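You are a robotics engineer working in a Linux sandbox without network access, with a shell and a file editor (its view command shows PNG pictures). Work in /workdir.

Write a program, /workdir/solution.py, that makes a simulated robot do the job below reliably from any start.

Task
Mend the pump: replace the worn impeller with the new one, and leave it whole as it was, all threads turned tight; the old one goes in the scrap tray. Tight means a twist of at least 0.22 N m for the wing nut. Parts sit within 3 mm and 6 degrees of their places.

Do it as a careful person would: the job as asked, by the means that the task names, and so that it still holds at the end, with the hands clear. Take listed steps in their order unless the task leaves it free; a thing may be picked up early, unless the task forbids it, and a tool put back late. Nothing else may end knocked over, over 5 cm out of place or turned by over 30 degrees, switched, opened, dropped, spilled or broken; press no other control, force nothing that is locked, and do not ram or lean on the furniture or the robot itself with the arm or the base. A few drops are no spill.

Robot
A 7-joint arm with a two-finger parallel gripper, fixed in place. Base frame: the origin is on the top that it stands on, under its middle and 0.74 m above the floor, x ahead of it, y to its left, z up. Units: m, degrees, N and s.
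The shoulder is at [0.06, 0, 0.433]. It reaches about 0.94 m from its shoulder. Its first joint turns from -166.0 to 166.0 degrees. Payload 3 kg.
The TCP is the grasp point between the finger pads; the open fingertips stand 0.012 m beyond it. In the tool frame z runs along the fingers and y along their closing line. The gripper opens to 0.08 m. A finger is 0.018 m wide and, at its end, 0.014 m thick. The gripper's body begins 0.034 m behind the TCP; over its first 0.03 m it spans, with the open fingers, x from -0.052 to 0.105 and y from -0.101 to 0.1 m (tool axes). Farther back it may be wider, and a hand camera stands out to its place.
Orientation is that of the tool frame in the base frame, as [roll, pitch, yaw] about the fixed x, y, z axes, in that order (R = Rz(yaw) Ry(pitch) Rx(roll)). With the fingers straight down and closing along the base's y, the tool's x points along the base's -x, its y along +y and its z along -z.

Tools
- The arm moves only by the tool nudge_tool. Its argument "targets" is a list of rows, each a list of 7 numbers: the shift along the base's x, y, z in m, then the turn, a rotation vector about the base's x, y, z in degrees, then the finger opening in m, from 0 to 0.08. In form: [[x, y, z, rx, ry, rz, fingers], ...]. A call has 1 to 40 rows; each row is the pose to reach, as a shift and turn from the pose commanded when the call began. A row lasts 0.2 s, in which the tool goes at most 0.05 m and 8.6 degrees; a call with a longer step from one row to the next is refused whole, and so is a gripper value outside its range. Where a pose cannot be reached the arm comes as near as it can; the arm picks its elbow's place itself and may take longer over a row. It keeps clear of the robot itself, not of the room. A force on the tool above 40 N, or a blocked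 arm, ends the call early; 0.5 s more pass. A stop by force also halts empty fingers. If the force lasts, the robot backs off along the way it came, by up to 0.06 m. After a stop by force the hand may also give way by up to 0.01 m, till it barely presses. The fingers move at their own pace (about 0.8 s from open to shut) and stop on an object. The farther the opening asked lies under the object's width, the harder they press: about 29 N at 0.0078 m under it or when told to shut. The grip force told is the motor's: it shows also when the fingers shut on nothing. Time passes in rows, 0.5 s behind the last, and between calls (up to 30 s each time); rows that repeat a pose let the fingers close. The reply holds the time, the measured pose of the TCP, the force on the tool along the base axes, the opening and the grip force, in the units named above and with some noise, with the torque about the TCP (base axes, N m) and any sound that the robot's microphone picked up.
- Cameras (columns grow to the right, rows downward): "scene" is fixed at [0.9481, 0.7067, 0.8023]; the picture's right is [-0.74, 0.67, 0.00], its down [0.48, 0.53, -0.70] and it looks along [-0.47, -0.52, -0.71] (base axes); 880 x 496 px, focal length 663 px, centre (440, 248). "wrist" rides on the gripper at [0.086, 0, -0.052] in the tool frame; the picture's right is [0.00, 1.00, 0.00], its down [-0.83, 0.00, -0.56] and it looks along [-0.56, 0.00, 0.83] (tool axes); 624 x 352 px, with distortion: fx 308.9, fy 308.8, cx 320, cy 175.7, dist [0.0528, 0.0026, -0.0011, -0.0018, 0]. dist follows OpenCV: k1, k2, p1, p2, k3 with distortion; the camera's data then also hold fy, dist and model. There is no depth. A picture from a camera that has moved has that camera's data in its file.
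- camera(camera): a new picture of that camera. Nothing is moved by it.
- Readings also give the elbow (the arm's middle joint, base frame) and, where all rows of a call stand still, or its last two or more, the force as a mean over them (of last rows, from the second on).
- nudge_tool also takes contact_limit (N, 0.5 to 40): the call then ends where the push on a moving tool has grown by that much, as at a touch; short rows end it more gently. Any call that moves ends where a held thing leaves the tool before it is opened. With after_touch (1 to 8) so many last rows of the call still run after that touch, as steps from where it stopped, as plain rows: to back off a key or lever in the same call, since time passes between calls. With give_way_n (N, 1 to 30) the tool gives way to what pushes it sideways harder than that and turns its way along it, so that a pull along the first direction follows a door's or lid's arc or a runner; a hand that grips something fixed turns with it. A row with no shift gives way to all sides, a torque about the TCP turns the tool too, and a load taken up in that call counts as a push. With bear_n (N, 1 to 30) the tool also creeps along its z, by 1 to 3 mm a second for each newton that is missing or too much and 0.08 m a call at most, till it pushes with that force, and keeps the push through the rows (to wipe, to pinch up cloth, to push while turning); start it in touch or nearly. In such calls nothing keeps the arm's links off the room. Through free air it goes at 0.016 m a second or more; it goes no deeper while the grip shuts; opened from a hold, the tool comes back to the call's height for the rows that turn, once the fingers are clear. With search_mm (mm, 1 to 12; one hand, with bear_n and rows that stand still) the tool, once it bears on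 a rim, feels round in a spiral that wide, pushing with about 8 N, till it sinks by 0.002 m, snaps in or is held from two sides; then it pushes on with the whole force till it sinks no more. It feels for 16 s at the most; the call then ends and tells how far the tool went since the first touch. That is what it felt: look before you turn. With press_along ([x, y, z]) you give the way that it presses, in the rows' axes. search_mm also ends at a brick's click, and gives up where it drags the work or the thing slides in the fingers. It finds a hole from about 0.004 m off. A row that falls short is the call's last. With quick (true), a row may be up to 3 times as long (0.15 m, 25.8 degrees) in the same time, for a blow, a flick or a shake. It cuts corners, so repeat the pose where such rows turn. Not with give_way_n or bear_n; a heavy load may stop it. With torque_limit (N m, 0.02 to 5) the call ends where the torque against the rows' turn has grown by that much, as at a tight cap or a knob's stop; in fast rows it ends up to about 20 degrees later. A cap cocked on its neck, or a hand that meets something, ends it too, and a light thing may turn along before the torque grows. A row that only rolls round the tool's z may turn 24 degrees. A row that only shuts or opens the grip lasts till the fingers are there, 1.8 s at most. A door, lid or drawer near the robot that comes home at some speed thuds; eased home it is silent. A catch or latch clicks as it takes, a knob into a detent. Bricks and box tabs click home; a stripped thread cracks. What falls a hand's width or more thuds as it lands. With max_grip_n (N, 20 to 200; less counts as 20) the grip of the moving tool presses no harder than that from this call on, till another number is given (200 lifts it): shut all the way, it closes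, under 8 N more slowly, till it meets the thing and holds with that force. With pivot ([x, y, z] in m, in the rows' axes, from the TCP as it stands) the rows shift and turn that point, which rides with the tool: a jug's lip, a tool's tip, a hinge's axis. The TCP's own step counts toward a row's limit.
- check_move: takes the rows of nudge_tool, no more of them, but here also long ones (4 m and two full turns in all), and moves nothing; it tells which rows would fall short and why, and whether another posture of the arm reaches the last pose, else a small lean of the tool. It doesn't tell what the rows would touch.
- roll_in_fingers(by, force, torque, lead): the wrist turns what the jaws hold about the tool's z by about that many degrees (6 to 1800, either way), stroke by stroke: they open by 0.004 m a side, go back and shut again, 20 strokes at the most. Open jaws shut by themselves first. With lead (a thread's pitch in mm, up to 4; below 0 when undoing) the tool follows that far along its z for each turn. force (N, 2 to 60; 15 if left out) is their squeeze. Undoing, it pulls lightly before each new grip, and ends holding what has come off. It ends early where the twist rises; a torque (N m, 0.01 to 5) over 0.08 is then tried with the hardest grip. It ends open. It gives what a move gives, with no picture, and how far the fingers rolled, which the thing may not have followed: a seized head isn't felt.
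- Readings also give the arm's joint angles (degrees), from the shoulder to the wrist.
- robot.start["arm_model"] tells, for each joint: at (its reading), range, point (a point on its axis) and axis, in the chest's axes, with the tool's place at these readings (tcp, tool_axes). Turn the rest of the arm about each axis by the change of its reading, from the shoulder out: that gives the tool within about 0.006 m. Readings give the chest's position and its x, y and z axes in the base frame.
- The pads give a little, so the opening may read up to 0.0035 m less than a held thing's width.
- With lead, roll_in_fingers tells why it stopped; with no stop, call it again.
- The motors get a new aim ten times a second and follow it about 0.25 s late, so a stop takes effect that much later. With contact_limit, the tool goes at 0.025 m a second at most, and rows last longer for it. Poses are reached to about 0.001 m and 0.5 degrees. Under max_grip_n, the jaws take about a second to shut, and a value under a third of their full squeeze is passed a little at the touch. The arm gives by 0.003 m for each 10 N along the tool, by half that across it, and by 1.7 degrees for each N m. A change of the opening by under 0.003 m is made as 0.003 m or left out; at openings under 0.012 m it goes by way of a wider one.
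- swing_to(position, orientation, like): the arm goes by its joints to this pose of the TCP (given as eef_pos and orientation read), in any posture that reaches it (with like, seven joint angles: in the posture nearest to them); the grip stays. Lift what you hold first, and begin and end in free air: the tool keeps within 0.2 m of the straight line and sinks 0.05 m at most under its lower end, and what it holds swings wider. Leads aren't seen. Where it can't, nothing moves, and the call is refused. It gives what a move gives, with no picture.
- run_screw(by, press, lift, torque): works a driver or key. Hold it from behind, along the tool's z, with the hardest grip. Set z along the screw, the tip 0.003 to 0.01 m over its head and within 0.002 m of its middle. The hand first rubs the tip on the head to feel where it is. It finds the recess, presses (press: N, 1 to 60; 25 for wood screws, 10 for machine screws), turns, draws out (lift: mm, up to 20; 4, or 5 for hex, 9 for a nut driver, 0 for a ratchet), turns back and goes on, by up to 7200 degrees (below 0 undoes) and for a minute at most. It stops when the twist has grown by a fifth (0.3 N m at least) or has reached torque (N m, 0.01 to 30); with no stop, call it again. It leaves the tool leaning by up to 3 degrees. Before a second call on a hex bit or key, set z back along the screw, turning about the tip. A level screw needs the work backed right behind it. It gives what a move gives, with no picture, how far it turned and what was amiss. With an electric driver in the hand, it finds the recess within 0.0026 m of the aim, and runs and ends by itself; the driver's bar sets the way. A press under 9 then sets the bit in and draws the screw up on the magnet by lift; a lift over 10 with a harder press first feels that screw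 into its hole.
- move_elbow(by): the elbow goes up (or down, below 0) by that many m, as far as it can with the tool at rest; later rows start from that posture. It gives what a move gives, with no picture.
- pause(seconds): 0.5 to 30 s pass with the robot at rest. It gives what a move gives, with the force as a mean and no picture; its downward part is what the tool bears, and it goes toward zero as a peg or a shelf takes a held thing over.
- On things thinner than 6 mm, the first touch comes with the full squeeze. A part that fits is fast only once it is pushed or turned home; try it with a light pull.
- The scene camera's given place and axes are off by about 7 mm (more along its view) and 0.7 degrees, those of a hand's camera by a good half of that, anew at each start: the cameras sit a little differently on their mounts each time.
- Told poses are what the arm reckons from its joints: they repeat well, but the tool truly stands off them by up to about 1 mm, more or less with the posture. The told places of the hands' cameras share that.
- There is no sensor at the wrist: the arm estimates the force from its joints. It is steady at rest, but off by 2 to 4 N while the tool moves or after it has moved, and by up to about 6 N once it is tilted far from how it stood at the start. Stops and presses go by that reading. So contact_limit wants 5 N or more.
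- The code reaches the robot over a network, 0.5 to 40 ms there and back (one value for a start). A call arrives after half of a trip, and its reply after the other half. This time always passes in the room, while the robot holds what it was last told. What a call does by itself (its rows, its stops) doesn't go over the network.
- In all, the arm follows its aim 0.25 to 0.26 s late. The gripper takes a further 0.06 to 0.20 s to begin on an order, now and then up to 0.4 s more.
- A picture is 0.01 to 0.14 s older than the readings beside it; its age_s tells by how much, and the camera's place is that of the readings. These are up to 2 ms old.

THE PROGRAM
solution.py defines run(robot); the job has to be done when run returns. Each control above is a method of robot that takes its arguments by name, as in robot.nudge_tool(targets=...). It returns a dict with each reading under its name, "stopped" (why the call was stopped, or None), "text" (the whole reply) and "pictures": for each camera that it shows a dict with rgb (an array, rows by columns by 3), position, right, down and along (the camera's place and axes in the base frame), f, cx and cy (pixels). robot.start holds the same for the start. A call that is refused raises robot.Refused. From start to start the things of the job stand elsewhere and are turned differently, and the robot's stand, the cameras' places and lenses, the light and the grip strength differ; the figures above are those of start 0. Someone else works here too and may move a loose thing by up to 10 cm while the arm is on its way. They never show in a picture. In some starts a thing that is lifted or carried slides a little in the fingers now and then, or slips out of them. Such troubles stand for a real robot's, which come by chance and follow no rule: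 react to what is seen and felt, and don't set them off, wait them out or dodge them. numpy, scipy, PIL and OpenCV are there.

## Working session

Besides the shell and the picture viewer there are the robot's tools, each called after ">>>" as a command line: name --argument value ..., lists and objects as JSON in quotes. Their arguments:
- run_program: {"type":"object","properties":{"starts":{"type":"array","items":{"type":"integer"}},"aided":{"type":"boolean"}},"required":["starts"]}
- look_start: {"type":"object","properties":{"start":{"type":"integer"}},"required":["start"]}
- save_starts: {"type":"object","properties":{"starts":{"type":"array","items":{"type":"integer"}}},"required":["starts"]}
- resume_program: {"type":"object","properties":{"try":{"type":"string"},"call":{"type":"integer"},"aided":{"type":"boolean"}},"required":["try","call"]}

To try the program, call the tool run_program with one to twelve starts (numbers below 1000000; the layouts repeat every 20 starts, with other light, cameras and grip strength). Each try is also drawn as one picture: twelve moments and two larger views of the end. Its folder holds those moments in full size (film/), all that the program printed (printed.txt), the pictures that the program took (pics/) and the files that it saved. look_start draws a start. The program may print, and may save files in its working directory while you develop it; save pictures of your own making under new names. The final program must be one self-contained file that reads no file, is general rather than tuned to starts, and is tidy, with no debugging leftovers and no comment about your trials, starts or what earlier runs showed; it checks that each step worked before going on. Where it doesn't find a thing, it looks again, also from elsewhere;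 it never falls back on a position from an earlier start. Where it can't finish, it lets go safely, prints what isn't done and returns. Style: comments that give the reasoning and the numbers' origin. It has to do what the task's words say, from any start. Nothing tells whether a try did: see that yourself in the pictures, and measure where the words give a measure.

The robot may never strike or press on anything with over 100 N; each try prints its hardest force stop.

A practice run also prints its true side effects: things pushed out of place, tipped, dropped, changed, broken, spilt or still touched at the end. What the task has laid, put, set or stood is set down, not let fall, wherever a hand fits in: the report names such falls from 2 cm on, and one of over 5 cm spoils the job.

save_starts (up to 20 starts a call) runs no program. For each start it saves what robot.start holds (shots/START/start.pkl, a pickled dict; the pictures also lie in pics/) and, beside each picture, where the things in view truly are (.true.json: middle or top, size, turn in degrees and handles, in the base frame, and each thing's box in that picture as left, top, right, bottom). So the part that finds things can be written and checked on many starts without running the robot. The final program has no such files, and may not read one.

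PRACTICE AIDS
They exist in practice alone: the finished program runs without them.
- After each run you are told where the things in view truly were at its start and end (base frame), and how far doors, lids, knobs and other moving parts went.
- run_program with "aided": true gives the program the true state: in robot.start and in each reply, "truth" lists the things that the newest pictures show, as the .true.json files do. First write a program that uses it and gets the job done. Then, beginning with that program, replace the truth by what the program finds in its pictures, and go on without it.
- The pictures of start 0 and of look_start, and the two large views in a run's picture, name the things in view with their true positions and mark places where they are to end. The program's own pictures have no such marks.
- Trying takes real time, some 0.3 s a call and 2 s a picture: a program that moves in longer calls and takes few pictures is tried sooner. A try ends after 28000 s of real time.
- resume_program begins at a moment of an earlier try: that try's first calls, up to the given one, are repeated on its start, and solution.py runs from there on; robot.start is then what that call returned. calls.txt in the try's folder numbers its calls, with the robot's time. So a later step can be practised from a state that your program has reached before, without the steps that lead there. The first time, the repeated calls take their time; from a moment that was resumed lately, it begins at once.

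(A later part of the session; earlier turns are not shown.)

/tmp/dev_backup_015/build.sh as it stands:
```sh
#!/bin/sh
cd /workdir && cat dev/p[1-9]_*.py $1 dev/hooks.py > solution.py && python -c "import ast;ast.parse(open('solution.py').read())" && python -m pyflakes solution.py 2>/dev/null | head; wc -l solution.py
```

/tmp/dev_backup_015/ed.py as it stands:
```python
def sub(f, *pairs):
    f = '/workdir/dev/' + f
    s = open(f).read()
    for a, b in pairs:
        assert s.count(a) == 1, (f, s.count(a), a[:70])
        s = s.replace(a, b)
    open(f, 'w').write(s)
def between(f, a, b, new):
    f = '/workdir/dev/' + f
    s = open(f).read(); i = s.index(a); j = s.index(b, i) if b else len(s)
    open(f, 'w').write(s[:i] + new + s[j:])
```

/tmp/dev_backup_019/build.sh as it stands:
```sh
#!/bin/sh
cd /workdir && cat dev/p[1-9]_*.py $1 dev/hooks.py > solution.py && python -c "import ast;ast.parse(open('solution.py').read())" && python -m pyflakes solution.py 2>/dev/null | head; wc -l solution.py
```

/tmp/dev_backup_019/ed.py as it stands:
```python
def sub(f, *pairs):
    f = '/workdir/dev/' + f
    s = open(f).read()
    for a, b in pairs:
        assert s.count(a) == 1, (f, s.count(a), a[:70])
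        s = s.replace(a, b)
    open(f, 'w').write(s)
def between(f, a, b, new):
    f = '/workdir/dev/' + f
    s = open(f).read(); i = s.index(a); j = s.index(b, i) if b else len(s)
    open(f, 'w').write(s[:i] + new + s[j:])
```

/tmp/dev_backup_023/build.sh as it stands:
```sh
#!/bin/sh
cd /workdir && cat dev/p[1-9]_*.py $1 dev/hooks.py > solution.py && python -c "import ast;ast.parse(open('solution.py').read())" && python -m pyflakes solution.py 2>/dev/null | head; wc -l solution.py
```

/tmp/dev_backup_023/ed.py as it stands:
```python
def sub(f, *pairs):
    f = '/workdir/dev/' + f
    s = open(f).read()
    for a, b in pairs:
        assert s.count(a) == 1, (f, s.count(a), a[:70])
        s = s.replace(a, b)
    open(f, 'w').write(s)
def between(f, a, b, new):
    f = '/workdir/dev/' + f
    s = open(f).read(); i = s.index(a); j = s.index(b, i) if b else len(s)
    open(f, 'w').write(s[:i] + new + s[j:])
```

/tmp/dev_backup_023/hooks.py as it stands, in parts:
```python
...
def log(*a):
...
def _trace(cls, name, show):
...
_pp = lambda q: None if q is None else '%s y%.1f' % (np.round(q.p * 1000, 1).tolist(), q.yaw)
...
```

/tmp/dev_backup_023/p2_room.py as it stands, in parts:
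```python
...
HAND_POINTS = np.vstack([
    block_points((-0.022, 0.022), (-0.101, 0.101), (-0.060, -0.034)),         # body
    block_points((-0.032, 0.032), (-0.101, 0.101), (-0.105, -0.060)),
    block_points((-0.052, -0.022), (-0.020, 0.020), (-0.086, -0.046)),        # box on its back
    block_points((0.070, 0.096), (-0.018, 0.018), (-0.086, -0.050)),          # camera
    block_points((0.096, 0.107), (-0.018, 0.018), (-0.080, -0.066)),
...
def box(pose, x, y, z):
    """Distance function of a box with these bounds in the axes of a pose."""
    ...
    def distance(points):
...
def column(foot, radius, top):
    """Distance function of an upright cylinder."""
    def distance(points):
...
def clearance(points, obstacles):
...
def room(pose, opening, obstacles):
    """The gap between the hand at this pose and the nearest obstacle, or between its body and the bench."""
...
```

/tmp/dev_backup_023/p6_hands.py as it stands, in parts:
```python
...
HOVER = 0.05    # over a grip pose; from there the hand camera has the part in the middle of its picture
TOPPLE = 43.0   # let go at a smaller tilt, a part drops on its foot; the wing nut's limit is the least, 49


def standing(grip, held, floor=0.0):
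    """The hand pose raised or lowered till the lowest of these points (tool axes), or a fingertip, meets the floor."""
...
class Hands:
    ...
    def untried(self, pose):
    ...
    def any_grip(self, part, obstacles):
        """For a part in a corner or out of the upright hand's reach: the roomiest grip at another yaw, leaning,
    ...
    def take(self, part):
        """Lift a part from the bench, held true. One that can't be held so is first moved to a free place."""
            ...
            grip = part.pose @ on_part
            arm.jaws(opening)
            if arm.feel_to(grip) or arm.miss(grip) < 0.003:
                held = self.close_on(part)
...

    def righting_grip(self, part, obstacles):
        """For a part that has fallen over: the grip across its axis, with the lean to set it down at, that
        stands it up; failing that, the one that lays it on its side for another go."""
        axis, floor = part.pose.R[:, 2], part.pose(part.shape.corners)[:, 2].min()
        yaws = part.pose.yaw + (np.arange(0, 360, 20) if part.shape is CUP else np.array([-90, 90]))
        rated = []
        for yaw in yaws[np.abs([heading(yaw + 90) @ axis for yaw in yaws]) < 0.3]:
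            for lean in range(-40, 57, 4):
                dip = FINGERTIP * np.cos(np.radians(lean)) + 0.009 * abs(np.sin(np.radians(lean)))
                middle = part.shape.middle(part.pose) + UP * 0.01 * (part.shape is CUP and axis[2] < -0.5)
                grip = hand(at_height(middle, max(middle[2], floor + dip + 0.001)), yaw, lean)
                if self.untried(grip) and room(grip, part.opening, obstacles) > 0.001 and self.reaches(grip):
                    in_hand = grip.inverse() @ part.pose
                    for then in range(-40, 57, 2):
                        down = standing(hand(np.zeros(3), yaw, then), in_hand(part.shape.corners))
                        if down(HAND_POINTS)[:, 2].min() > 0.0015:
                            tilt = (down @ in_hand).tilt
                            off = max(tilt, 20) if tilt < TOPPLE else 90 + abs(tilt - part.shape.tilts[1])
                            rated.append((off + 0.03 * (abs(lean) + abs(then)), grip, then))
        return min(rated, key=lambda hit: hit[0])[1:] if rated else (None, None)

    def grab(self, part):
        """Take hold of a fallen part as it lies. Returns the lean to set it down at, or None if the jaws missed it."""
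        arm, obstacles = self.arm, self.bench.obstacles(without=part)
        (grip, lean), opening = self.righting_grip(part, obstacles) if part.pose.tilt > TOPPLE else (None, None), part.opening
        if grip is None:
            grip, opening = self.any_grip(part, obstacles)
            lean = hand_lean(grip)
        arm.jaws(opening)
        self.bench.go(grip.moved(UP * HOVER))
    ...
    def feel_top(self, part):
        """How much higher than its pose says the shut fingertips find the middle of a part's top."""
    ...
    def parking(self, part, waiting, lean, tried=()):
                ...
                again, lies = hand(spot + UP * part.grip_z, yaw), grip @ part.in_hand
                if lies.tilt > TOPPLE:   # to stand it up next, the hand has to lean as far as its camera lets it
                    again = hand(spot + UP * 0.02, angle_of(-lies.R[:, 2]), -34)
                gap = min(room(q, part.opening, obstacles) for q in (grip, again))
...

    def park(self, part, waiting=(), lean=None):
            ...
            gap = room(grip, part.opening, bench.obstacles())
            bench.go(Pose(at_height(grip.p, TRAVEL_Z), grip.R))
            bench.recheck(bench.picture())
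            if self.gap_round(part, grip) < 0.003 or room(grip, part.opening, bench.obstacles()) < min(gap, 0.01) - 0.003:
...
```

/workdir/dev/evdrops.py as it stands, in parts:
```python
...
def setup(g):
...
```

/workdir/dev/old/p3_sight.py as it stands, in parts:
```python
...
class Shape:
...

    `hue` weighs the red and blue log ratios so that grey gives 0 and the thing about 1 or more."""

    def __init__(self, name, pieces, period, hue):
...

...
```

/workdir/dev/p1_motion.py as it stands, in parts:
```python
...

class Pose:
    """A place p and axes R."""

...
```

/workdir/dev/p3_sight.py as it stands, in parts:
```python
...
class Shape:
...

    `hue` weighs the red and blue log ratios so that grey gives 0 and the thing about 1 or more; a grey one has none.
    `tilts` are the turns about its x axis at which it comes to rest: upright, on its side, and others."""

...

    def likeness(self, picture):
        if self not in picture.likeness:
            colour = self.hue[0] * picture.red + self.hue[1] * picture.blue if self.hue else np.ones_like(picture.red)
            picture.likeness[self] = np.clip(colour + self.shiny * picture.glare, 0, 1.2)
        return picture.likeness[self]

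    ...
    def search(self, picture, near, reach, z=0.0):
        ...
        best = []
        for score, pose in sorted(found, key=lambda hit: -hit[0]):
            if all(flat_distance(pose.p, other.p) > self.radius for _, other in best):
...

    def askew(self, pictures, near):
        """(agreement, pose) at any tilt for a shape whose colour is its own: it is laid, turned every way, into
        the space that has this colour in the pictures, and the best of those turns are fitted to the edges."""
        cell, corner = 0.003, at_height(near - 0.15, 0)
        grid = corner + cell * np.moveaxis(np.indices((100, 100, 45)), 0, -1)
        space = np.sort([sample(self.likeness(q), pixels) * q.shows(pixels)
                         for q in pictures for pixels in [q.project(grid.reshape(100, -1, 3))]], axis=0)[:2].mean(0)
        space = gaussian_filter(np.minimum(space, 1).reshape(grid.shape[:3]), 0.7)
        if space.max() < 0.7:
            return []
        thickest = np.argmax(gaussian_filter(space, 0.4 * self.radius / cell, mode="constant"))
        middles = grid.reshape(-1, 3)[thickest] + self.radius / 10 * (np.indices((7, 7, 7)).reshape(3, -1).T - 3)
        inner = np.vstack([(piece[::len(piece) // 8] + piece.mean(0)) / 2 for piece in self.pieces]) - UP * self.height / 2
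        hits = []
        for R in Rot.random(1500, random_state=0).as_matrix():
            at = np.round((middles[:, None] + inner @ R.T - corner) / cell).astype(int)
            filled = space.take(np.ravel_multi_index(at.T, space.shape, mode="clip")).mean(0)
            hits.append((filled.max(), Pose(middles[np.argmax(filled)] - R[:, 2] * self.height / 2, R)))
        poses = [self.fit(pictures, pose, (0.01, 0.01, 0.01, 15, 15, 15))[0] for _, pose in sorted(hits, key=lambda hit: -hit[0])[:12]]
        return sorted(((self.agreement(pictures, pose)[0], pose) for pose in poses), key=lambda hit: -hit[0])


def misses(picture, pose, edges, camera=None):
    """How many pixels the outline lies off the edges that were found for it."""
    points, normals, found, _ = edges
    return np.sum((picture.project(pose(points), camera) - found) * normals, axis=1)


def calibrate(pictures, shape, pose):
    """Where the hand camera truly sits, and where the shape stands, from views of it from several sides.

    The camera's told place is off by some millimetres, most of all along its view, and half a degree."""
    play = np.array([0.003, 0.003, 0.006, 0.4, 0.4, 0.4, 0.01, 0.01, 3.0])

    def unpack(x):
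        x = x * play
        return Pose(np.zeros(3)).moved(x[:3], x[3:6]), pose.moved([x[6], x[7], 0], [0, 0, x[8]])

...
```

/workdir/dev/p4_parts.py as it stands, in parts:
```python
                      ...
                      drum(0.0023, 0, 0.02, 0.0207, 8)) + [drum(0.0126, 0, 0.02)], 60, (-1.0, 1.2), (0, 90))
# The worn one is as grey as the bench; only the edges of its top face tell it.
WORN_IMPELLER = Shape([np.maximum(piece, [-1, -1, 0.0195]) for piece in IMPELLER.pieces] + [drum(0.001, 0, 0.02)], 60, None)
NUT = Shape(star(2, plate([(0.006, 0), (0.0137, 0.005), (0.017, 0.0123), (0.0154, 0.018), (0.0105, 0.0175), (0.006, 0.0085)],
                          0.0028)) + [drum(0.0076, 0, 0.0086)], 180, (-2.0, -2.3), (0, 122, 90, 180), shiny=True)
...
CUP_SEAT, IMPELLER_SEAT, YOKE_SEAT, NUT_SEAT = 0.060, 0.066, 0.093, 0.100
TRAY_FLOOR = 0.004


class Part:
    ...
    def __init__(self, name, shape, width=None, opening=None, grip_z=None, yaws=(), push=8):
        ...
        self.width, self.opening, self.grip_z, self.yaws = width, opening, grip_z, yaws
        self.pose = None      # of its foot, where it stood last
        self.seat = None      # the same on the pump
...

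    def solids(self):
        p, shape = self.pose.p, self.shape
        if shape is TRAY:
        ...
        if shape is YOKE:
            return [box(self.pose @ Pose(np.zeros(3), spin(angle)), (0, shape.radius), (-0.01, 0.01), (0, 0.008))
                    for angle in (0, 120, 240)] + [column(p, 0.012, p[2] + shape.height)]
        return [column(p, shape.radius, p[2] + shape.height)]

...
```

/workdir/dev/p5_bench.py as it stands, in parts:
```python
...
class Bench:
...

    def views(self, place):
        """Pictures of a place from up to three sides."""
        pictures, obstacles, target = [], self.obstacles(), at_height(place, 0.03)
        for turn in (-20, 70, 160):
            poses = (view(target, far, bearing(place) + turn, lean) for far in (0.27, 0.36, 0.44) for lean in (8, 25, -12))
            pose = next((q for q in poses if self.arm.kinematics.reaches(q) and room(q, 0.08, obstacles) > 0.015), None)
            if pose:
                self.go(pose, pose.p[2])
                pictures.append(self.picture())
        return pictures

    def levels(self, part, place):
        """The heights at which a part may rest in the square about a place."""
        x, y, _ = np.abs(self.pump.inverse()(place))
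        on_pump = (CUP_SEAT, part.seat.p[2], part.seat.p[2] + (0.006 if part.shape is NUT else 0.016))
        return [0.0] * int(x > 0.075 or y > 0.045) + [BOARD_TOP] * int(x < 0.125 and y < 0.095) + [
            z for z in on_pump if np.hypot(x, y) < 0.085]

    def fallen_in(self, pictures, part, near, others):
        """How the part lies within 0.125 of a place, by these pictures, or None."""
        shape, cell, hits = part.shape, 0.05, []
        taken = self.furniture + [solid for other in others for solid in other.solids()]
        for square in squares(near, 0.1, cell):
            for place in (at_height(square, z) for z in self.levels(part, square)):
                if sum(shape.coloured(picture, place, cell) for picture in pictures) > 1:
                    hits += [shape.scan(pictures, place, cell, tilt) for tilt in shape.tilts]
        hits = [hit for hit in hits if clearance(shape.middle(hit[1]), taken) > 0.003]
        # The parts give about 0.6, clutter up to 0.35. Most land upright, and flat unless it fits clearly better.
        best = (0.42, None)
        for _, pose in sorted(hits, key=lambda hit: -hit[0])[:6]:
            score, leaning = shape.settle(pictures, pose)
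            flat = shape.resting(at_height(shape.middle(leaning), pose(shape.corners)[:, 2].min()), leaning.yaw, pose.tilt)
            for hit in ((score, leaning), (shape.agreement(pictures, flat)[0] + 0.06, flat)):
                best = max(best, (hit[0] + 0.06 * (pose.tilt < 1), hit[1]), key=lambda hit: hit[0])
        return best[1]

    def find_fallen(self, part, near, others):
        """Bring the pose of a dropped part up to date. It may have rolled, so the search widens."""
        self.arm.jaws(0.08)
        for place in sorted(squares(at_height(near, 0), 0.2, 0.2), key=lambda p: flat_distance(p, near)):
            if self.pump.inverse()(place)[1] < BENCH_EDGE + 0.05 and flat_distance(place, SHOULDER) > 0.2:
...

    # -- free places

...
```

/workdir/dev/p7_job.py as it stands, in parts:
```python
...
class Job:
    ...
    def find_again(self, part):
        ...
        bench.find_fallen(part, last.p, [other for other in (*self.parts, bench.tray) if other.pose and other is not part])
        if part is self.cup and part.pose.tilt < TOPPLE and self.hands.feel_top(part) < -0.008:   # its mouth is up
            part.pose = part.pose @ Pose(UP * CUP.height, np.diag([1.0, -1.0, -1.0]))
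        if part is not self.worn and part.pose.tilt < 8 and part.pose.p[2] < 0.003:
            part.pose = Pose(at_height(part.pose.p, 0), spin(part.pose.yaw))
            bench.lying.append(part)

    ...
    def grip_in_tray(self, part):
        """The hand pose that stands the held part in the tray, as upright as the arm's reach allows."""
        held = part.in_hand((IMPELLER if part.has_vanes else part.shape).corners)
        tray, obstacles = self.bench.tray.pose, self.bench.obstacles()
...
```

```bash
cd /workdir; python - <<'E'
exec(open('/workdir/dev/ed.py').read())
between('p3_sight.py','    def askew(self, pictures, near):','def misses(','''    def askew(self, pictures, near):
        """The best agreement at any tilt, and its pose. The shape is laid, turned every way, into the space that
        has its colour in the pictures, so that colour has to be its own; the best turns are fitted to the edges."""
        cell, corner = 0.003, at_height(near - 0.15, 0)
        grid = corner + cell * np.moveaxis(np.indices((100, 100, 45)), 0, -1)
        colours = [sample(self.likeness(picture), pixels) * picture.shows(pixels)
                   for picture in pictures for pixels in [picture.project(grid.reshape(100, -1, 3))]]
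        space = gaussian_filter(np.minimum(np.sort(colours, axis=0)[:2].mean(0), 1).reshape(grid.shape[:3]), 0.7)
        thickest = grid.reshape(-1, 3)[np.argmax(gaussian_filter(space, 0.4 * self.radius / cell, mode="constant"))]
        middles = thickest + self.radius / 10 * (np.indices((7, 7, 7)).reshape(3, -1).T - 3)
        inner = np.vstack([(piece[::len(piece) // 8] + piece.mean(0)) / 2 for piece in self.pieces]) - UP * self.height / 2
        hits = []
        for R in Rot.random(1500, random_state=0).as_matrix():
            cells = np.round((middles[:, None] + inner @ R.T - corner) / cell).astype(int)
            filled = space.take(np.ravel_multi_index(cells.T, space.shape, mode="clip")).mean(0)
            hits.append((filled.max(), Pose(middles[np.argmax(filled)] - R[:, 2] * self.height / 2, R)))
        poses = [self.fit(pictures, pose, (0.01, 0.01, 0.01, 15, 15, 15))[0] for _, pose in best_first(hits)[:12]]
        return best_first((self.agreement(pictures, pose)[0], pose) for pose in poses)[0]


class GreyShape(Shape):
    """A shape as grey as the bench. Its silhouette is faint, so the edges of the end that shows count too."""

    def __init__(self, like):
        super().__init__(like.pieces, like.period, None, like.tilts)
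        self.ends = [Shape([np.clip(piece, [-1, -1, z], [1, 1, z + 0.0002]) for piece in like.pieces], like.period, None)
                     for z in (0, like.height - 0.0002)]

    def colour(self, picture):
        return 1 - np.hypot(picture.red, picture.blue) / 0.4

    def outline(self, picture, pose):
        end = self.ends[int(pose.inverse()(picture.camera.p)[2] > self.height / 2)]
        return tuple(map(np.concatenate, zip(super().outline(picture, pose), end.outline(picture, pose))))


''')
sub('p3_sight.py',
('''    def likeness(self, picture):
        if self not in picture.likeness:
            colour = self.hue[0] * picture.red + self.hue[1] * picture.blue if self.hue else np.ones_like(picture.red)
            picture.likeness[self] = np.clip(colour + self.shiny * picture.glare, 0, 1.2)
''','''    def colour(self, picture):
        return self.hue[0] * picture.red + self.hue[1] * picture.blue + self.shiny * picture.glare

    def likeness(self, picture):
        if self not in picture.likeness:
            picture.likeness[self] = np.clip(self.colour(picture), 0, 1.2)
'''),
('''    `hue` weighs the red and blue log ratios so that grey gives 0 and the thing about 1 or more; a grey one has none.
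''','''    `hue` weighs the red and blue log ratios so that grey gives 0 and the thing about 1 or more.
'''),
('''        for score, pose in sorted(found, key=lambda hit: -hit[0]):''','''        for score, pose in best_first(found):'''))
sub('p1_motion.py',('''class Pose:
''','''def best_first(hits):
    """Tuples that begin with a rating, in its order."""
    return sorted(hits, key=lambda hit: -hit[0])


class Pose:
'''))
sub('p4_parts.py',('''# The worn one is as grey as the bench; only the edges of its top face tell it.
WORN_IMPELLER = Shape([np.maximum(piece, [-1, -1, 0.0195]) for piece in IMPELLER.pieces] + [drum(0.001, 0, 0.02)], 60, None)
''','''WORN_IMPELLER = GreyShape(IMPELLER)
'''))
sub('p7_job.py',("held = part.in_hand((IMPELLER if part.has_vanes else part.shape).corners)","held = part.in_hand(part.shape.corners)"))
between('p5_bench.py','    def views(self, place):','    # -- free places','''    def views(self, place):
        """Pictures of a place from up to three sides, and the points in space that a step aside tells at each."""
        pictures, points, obstacles, target = [], np.zeros((0, 3)), self.obstacles(), at_height(place, 0.03)
        for turn in (-20, 70, 160):
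            poses = (view(target, far, bearing(place) + turn, lean) for far in (0.27, 0.36, 0.44) for lean in (8, 25, -12))
            for pair in ((pose, pose.moved(0.03 * pose.R[:, 1])) for pose in poses):
                if all(self.arm.kinematics.reaches(q) and room(q, 0.08, obstacles) > 0.015 for q in pair):
                    self.go(pair[0], pair[0].p[2])
                    pictures.append(self.picture())
                    self.arm.line(pair[1])
                    points = np.vstack([points, stereo_points(pictures[-1], self.picture())])
                    break
        return pictures, points

    def levels(self, part, place):
        """The heights at which a part may rest in the square about a place."""
        x, y, _ = np.abs(self.pump.inverse()(place))
        on_pump = (CUP_SEAT, part.seat.p[2], part.seat.p[2] + (0.006 if part.shape is NUT else 0.016))
        return [0.0] * int(x > 0.075 or y > 0.045) + [BOARD_TOP] * int(x < 0.125 and y < 0.095) + [
            z for z in on_pump if np.hypot(x, y) < 0.085]

    def fallen_in(self, pictures, points, part, near, others):
        """The best agreement for the part within 0.125 of a place, by these views, and how it lies then."""
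        shape, cell, hits = part.shape, 0.05, []
        taken = self.furniture + [solid for other in others for solid in other.solids()]
        # Many edges look like the grey part's, so there has to stand something that nothing else accounts for.
        gaps = np.min([distance(points) for distance in taken + self.fixtures()] + [points[:, 2] - 0.003], axis=0)
        loose = points[(gaps > 0.004) | (np.hypot(*(points - self.pump.p)[:, :2].T) < 0.03)]

        def may_be(middle, reach):
            return shape.hue or np.sum(np.linalg.norm(loose - middle, axis=1) < reach) >= 5

        for square in squares(near, 0.1, cell):
            for place in (at_height(square, z) for z in self.levels(part, square)):
                if may_be(place + UP * 0.02, cell) and sum(shape.coloured(picture, place, cell) for picture in pictures) > 1:
                    hits += [shape.scan(pictures, place, cell, tilt) for tilt in shape.tilts]
        hits = [(score, pose) for score, pose in hits
                if clearance(shape.middle(pose), taken) > 0.003 and may_be(shape.middle(pose), shape.radius + 0.004)]
        rated = [(0, 0, None)]
        if shape in (YOKE, IMPELLER):
            score, pose = shape.askew(pictures, near)
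            rated.append((score, score, pose))
        for _, pose in best_first(hits)[:6]:   # most land upright, and flat unless it fits clearly better
            score, leaning = shape.settle(pictures, pose)
            flat = shape.resting(at_height(shape.middle(leaning), pose(shape.corners)[:, 2].min()), leaning.yaw, pose.tilt)
            for score, bonus, found in ((score, 0, leaning), (shape.agreement(pictures, flat)[0], 0.06, flat)):
                rated.append((score + bonus + 0.06 * (pose.tilt < 1), score, found))
        return best_first(rated)[0][1:]

    def find_fallen(self, part, near, others):
        """Bring the pose of a dropped part up to date. It may have rolled, so the search widens."""
        self.arm.jaws(0.08)
        hits = [(0.3, None)]
        for place in sorted(squares(at_height(near, 0), 0.2, 0.2), key=lambda p: flat_distance(p, near)):
            if self.pump.inverse()(place)[1] < BENCH_EDGE + 0.05 and flat_distance(place, SHOULDER) > 0.2:
                pictures, points = self.views(place)
                for picture in pictures:
                    self.recheck(picture)
                if len(pictures) > 1:
                    hits.append(self.fallen_in(pictures, points, part, place, others))
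                if hits[-1][0] > 0.44:   # the parts agree by about 0.6, clutter by up to 0.4
                    break
        pose = best_first(hits)[0][1]
        if pose is None:
            raise Trouble(f"the {part.name} has fallen and is not to be seen")
        part.pose = pose

''')
E
grep -n "sorted(" dev/p[1-9]*.py | grep "hit\[0\]"
```

```text
dev/p1_motion.py:46:    return sorted(hits, key=lambda hit: -hit[0])
dev/p6_hands.py:67:        for gap, grip, opening in sorted(rated, key=lambda hit: -hit[0]):
```

```bash
cd /workdir; python - <<'E'
exec(open('/workdir/dev/ed.py').read())
between('p6_hands.py','    def righting_grip(self, part, obstacles):','        arm.jaws(opening)\n        self.bench.go(grip.moved(UP * HOVER))','''    def righting_grip(self, part, obstacles):
        """For a part that has fallen over: the grip across its axis, with the lean to set it down at, that
        stands it up; failing that, the one that lays it on its side for another go."""
        pose, shape, rated = part.pose, part.shape, []
        floor = pose(shape.corners)[:, 2].min()
        for point, yaw in part.level_holds():
            for lean in range(-40, 57, 4):   # further, the hand's body meets the bench
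                dip = FINGERTIP * np.cos(np.radians(lean)) + 0.009 * abs(np.sin(np.radians(lean)))
                grip = hand(at_height(point, max(point[2], floor + dip + 0.001)), yaw, lean)
                if self.untried(grip) and room(grip, part.opening, obstacles) > 0.001 and self.reaches(grip):
                    in_hand = grip.inverse() @ pose
                    for then in range(-64, 65, 2):
                        down = standing(hand(np.zeros(3), yaw, then), in_hand(shape.corners))
                        if down(HAND_POINTS)[:, 2].min() > 0.0015:
                            tilt = (down @ in_hand).tilt
                            off = max(tilt, 20) if tilt < part.topple else 90 + abs(tilt - shape.tilts[1])
                            effort = 0.03 * (abs(lean) + abs(then)) + 200 * np.linalg.norm(point - shape.middle(pose))
                            rated.append((-off - effort, grip, then))
        return best_first(rated)[0][1:] if rated else (None, None)

    def grab(self, part):
        """Take hold of a fallen part as it lies. Returns the lean to set it down at, or None if the jaws missed it."""
        arm, opening = self.arm, part.opening
        obstacles = self.bench.obstacles(without=part) + (part.arms() if part.shape is YOKE else [])
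        grip, lean = self.righting_grip(part, obstacles) if part.pose.tilt > TOPPLE else (None, None)
        if grip is None:
            grip, opening = self.any_grip(part, obstacles)
            lean = hand_lean(grip)
''')
sub('p6_hands.py',
('''TOPPLE = 43.0   # let go at a smaller tilt, a part drops on its foot; the wing nut's limit is the least, 49
''',''),
('if lies.tilt > TOPPLE:','if lies.tilt > part.topple:'),
('sorted(rated, key=lambda hit: -hit[0])','best_first(rated)'),
('''            bench.go(Pose(at_height(grip.p, TRAVEL_Z), grip.R))
''','''            z = TRAVEL_Z + max(grip.p[2] - 0.028, 0)   # higher for what hangs lower than the cup does
            bench.go(Pose(at_height(grip.p, z), grip.R), z)
'''))
sub('p4_parts.py',
('''TRAY_FLOOR = 0.004
''','''TRAY_FLOOR = 0.004
TOPPLE = 43.0   # let go at a smaller tilt, a part drops on its foot; the wing nut's limit is the least, 49
'''),
('''        self.pose = None      # of its foot''','''        self.topple = 72.0 if shape is YOKE else TOPPLE
        self.pose = None      # of its foot'''),
('''    def solids(self):
''','''    def level_holds(self):
        """Where the jaws can take it across its axis as it lies, with a level closing line: (point, hand's yaw)."""
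        pose, middle = self.pose, UP * self.shape.height / 2
        if self.shape is YOKE:   # by the knob, or by an arm's end
            holds = ([(UP * (self.grip_z + 0.004), angle) for angle in range(0, 180, 20)]
                     + [(STUD_CIRCLE * heading(angle) + UP * 0.0035, angle + 90) for angle in (0, 120, 240)])
        elif self.shape is CUP:  # near the rim, if that is up
            holds = [(middle - UP * 0.01 * (pose.tilt > 120), angle) for angle in range(0, 180, 20)]
        else:                    # by the tips of the vanes or the wings
            holds = [(middle, angle) for angle in range(0, 180, self.shape.period)]
        lines = [(pose(point), pose.R @ heading(angle)) for point, angle in holds]
        return [(point, angle_of(line) + side) for point, line in lines if abs(line[2]) < 0.37 for side in (-90, 90)]

    def turn_over(self):
        self.pose = self.pose @ Pose(UP * self.shape.height, np.diag([1.0, -1.0, -1.0]))

    def arms(self):
        return [box(self.pose @ Pose(np.zeros(3), spin(angle)), (0, YOKE.radius), (-0.01, 0.01), (0, 0.008))
                for angle in (0, 120, 240)]

    def solids(self):
'''),
('''            return [box(self.pose @ Pose(np.zeros(3), spin(angle)), (0, shape.radius), (-0.01, 0.01), (0, 0.008))
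                    for angle in (0, 120, 240)] + [column(p, 0.012, p[2] + shape.height)]
''','''            return self.arms() + [column(p, 0.012, p[2] + shape.height)]
'''))
sub('p7_job.py',
('''        if part is self.cup and part.pose.tilt < TOPPLE and self.hands.feel_top(part) < -0.008:   # its mouth is up
            part.pose = part.pose @ Pose(UP * CUP.height, np.diag([1.0, -1.0, -1.0]))
''','''        if part is self.cup and part.pose.tilt < TOPPLE and self.hands.feel_top(part) < -0.008:   # its mouth is up
            part.turn_over()
        if part.has_vanes and part.pose.tilt > 90:   # its two ends are alike
            part.turn_over()
'''))
E
cat > /tmp/t11.py <<'E'
exec(open('/workdir/dev/evdrops.py').read().split("if __name__")[0])
for run,n in (('023_start4',533),('023_start5',356),('023_start1',558),('016_start10',351),('016_start11',400),('016_start4',373),('023_start1',475)):
    g=[g for g in G if g['run']==run and g['n']==n][0]
    j,b,P,part,pics,others=setup(g); b.lying=[o for o in others if o.pose.p[2]<0.01]; b.clamped=False
    part.pose=part.shape.askew(pics,g['place'])[1]
    if part.has_vanes and part.pose.tilt>90: part.turn_over()
    obs=b.obstacles(without=part)+(part.arms() if part.shape is YOKE else []); t=time.time()
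    grip,lean=j.hands.righting_grip(part,obs) if part.pose.tilt>TOPPLE else (None,None)
    how='right'
    if grip is None:
        try: grip,op=j.hands.any_grip(part,obs); lean=hand_lean(grip); how='any'
        except Trouble as e: print(run,e); continue
    part.in_hand=grip.inverse()@part.pose
    try: down=j.hands.parking(part,[],lean); d='%s turn %.0f tilt %.0f'%(np.round(P.inverse()(down.p)*1000),wrist_turn(down),(down@part.in_hand).tilt)
    except Trouble as e: d=str(e)
    print(run,g['kind'],'t%.0f'%part.pose.tilt,how,'at',np.round(part.pose.inverse()(grip.p)*1000),'turn %.0f lean %.0f then %.0f room %.1f'%(wrist_turn(grip),hand_lean(grip),lean,1000*room(grip,part.opening,obs)),'%.0fs'%(time.time()-t),d)
E
python /tmp/t11.py
```

```text
023_start4 yoke t179 right at [-28.  48.   3.] turn 186 lean 0 then 0 room 12.0 4s [205. -70.  20.] turn 105 tilt 179
023_start5 yoke t58 right at [ 0.  0. 25.] turn -24 lean 0 then -38 room 2.6 4s [170. -95.  40.] turn -75 tilt 20
023_start1 new t46 any at [-9. 11. 20.] turn 166 lean 0 then 0 room 1.3 5s [125. 110.  34.] turn 45 tilt 46
016_start10 yoke t27 any at [-12.   7.  21.] turn 168 lean -12 then -12 room 0.2 2s [180.  45.  46.] turn -60 tilt 27
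016_start11 yoke t17 any at [ 8. 11. 23.] turn 157 lean 12 then 12 room 6.9 2s [180. -55.  38.] turn -45 tilt 17
016_start4 yoke t180 right at [56.  0.  3.] turn -79 lean 44 then -64 room 1.4 6s [195.  80.  91.] turn 60 tilt 72
023_start1 new t80 right at [ 0. -0. 10.] turn 25 lean 28 then -32 room 3.9 4s [290.  85.  16.] turn -90 tilt 20
```

```bash
cd /workdir; python - <<'E'
exec(open('/workdir/dev/ed.py').read())
sub('p6_hands.py',
('for then in range(-64, 65, 2):','for then in range(-80, 81, 2):'),
('if part.pose.tilt > TOPPLE else (None, None)','if part.pose.tilt > 20 else (None, None)'),
('angle_of(-lies.R[:, 2]), -34)','angle_of(lies.p - grip.p), -34)'))
E
sed -i 's/part.pose.tilt>TOPPLE/part.pose.tilt>20/' /tmp/t11.py; python /tmp/t11.py
```

```text
023_start4 yoke t179 right at [-28.  48.   3.] turn 186 lean -32 then 80 room 7.9 6s [180. -75.  89.] turn 75 tilt 68
023_start5 yoke t58 right at [ 0.  0. 25.] turn -24 lean 0 then -38 room 2.6 5s [170. -95.  40.] turn -75 tilt 20
023_start1 new t46 any at [-9. 11. 20.] turn 166 lean 0 then 0 room 1.3 5s [290.  85.  34.] turn 75 tilt 46
016_start10 yoke t27 right at [ 0.  0. 25.] turn 17 lean 0 then -8 room 3.3 2s [180.  45.  39.] turn -60 tilt 19
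016_start11 yoke t17 any at [ 8. 11. 23.] turn 157 lean 12 then 12 room 6.9 3s [180. -55.  38.] turn -45 tilt 17
016_start4 yoke t180 right at [56.  0.  3.] turn -79 lean 44 then -72 room 1.4 6s [185. -65.  86.] turn 105 tilt 64
023_start1 new t80 right at [ 0. -0. 10.] turn 25 lean 28 then -32 room 3.9 3s [290.  85.  16.] turn -90 tilt 20
```

```bash
cd /workdir; cat > dev/x_slip.py <<'E'


# practice only: let go of carried parts at random
_rng = []; _drops = {}; _jobs = []
_true_send = Arm.send
_job_init = Job.__init__
def _ji(self, r): _job_init(self, r); _jobs.append(self)
Job.__init__ = _ji
def _slippy(self, rows, **o):
    if not _rng: _rng.append(np.random.default_rng(int(abs(np.array(self.robot.start['pictures']['scene']['position']).sum()) * 1e7) % 100000 + SALT))
    rows = np.array(rows, float)
    held = [p for p in _jobs[0].parts if p.in_hand]
    if self.carrying and held and not o and self.aim.p[2] + rows[-1, 2] > 0.03:
        kind = 'nut' if 'nut' in held[0].name else held[0].name.split()[0]
        rate, most = RATES[kind]
        if _drops.get(kind, 0) < most and _rng[0].random() < rate * min(len(rows), 20):
            k = int(_rng[0].integers(len(rows)))
            if self.aim.p[2] + rows[k, 2] > 0.05:
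                _drops[kind] = _drops.get(kind, 0) + 1
                self.carrying = False
                if kind == 'yoke' and _drops[kind] == 1 and _rng[0].random() < FLIP:
                    self.rise(0.25); spot = _jobs[0].bench.free_spots(held[0])[0]
                    self.travel(hand(at_height(spot, 0.25), bearing(spot), -100), 0.25)
                    self.line(self.at_height(0.16)); self.jaws(0.04); self.shift(rest=3); self.jaws(0.0); self.rise(0.3)
                    self.travel(hand(at_height(spot, 0.3), bearing(spot)), 0.3)
                else:
                    rows = rows[:k + 3]; rows[k:, 6] = min(self.width + 0.012, 0.08)
                    _true_send(self, np.vstack([rows, rows[-1:], rows[-1:]]))
                    _true_send(self, [[0, 0, 0, 0, 0, 0, 0.0]])
                log('   >> INJECTED', kind, 'at', np.round(self.p * 1000).tolist())
                raise Lost('injected')
    return _true_send(self, rows, **o)
Arm.send = _slippy
RATES = {'nut': (0.0, 0), 'yoke': (0.03, 2), 'cup': (0.0, 0), 'worn': (0.05, 3), 'new': (0.03, 2)}
FLIP, SALT = 0.5, 1
E
cat >> dev/hooks.py <<'E'
_trace(Bench, 'fallen_in', lambda s, r, pics, pts, p, near, o: (p.name, round(float(r[0]), 2), _pp(r[1]), r[1] and round(r[1].tilt), len(pts)))
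E
dev/build.sh dev/x_slip.py
```

```text
1847 solution.py
```

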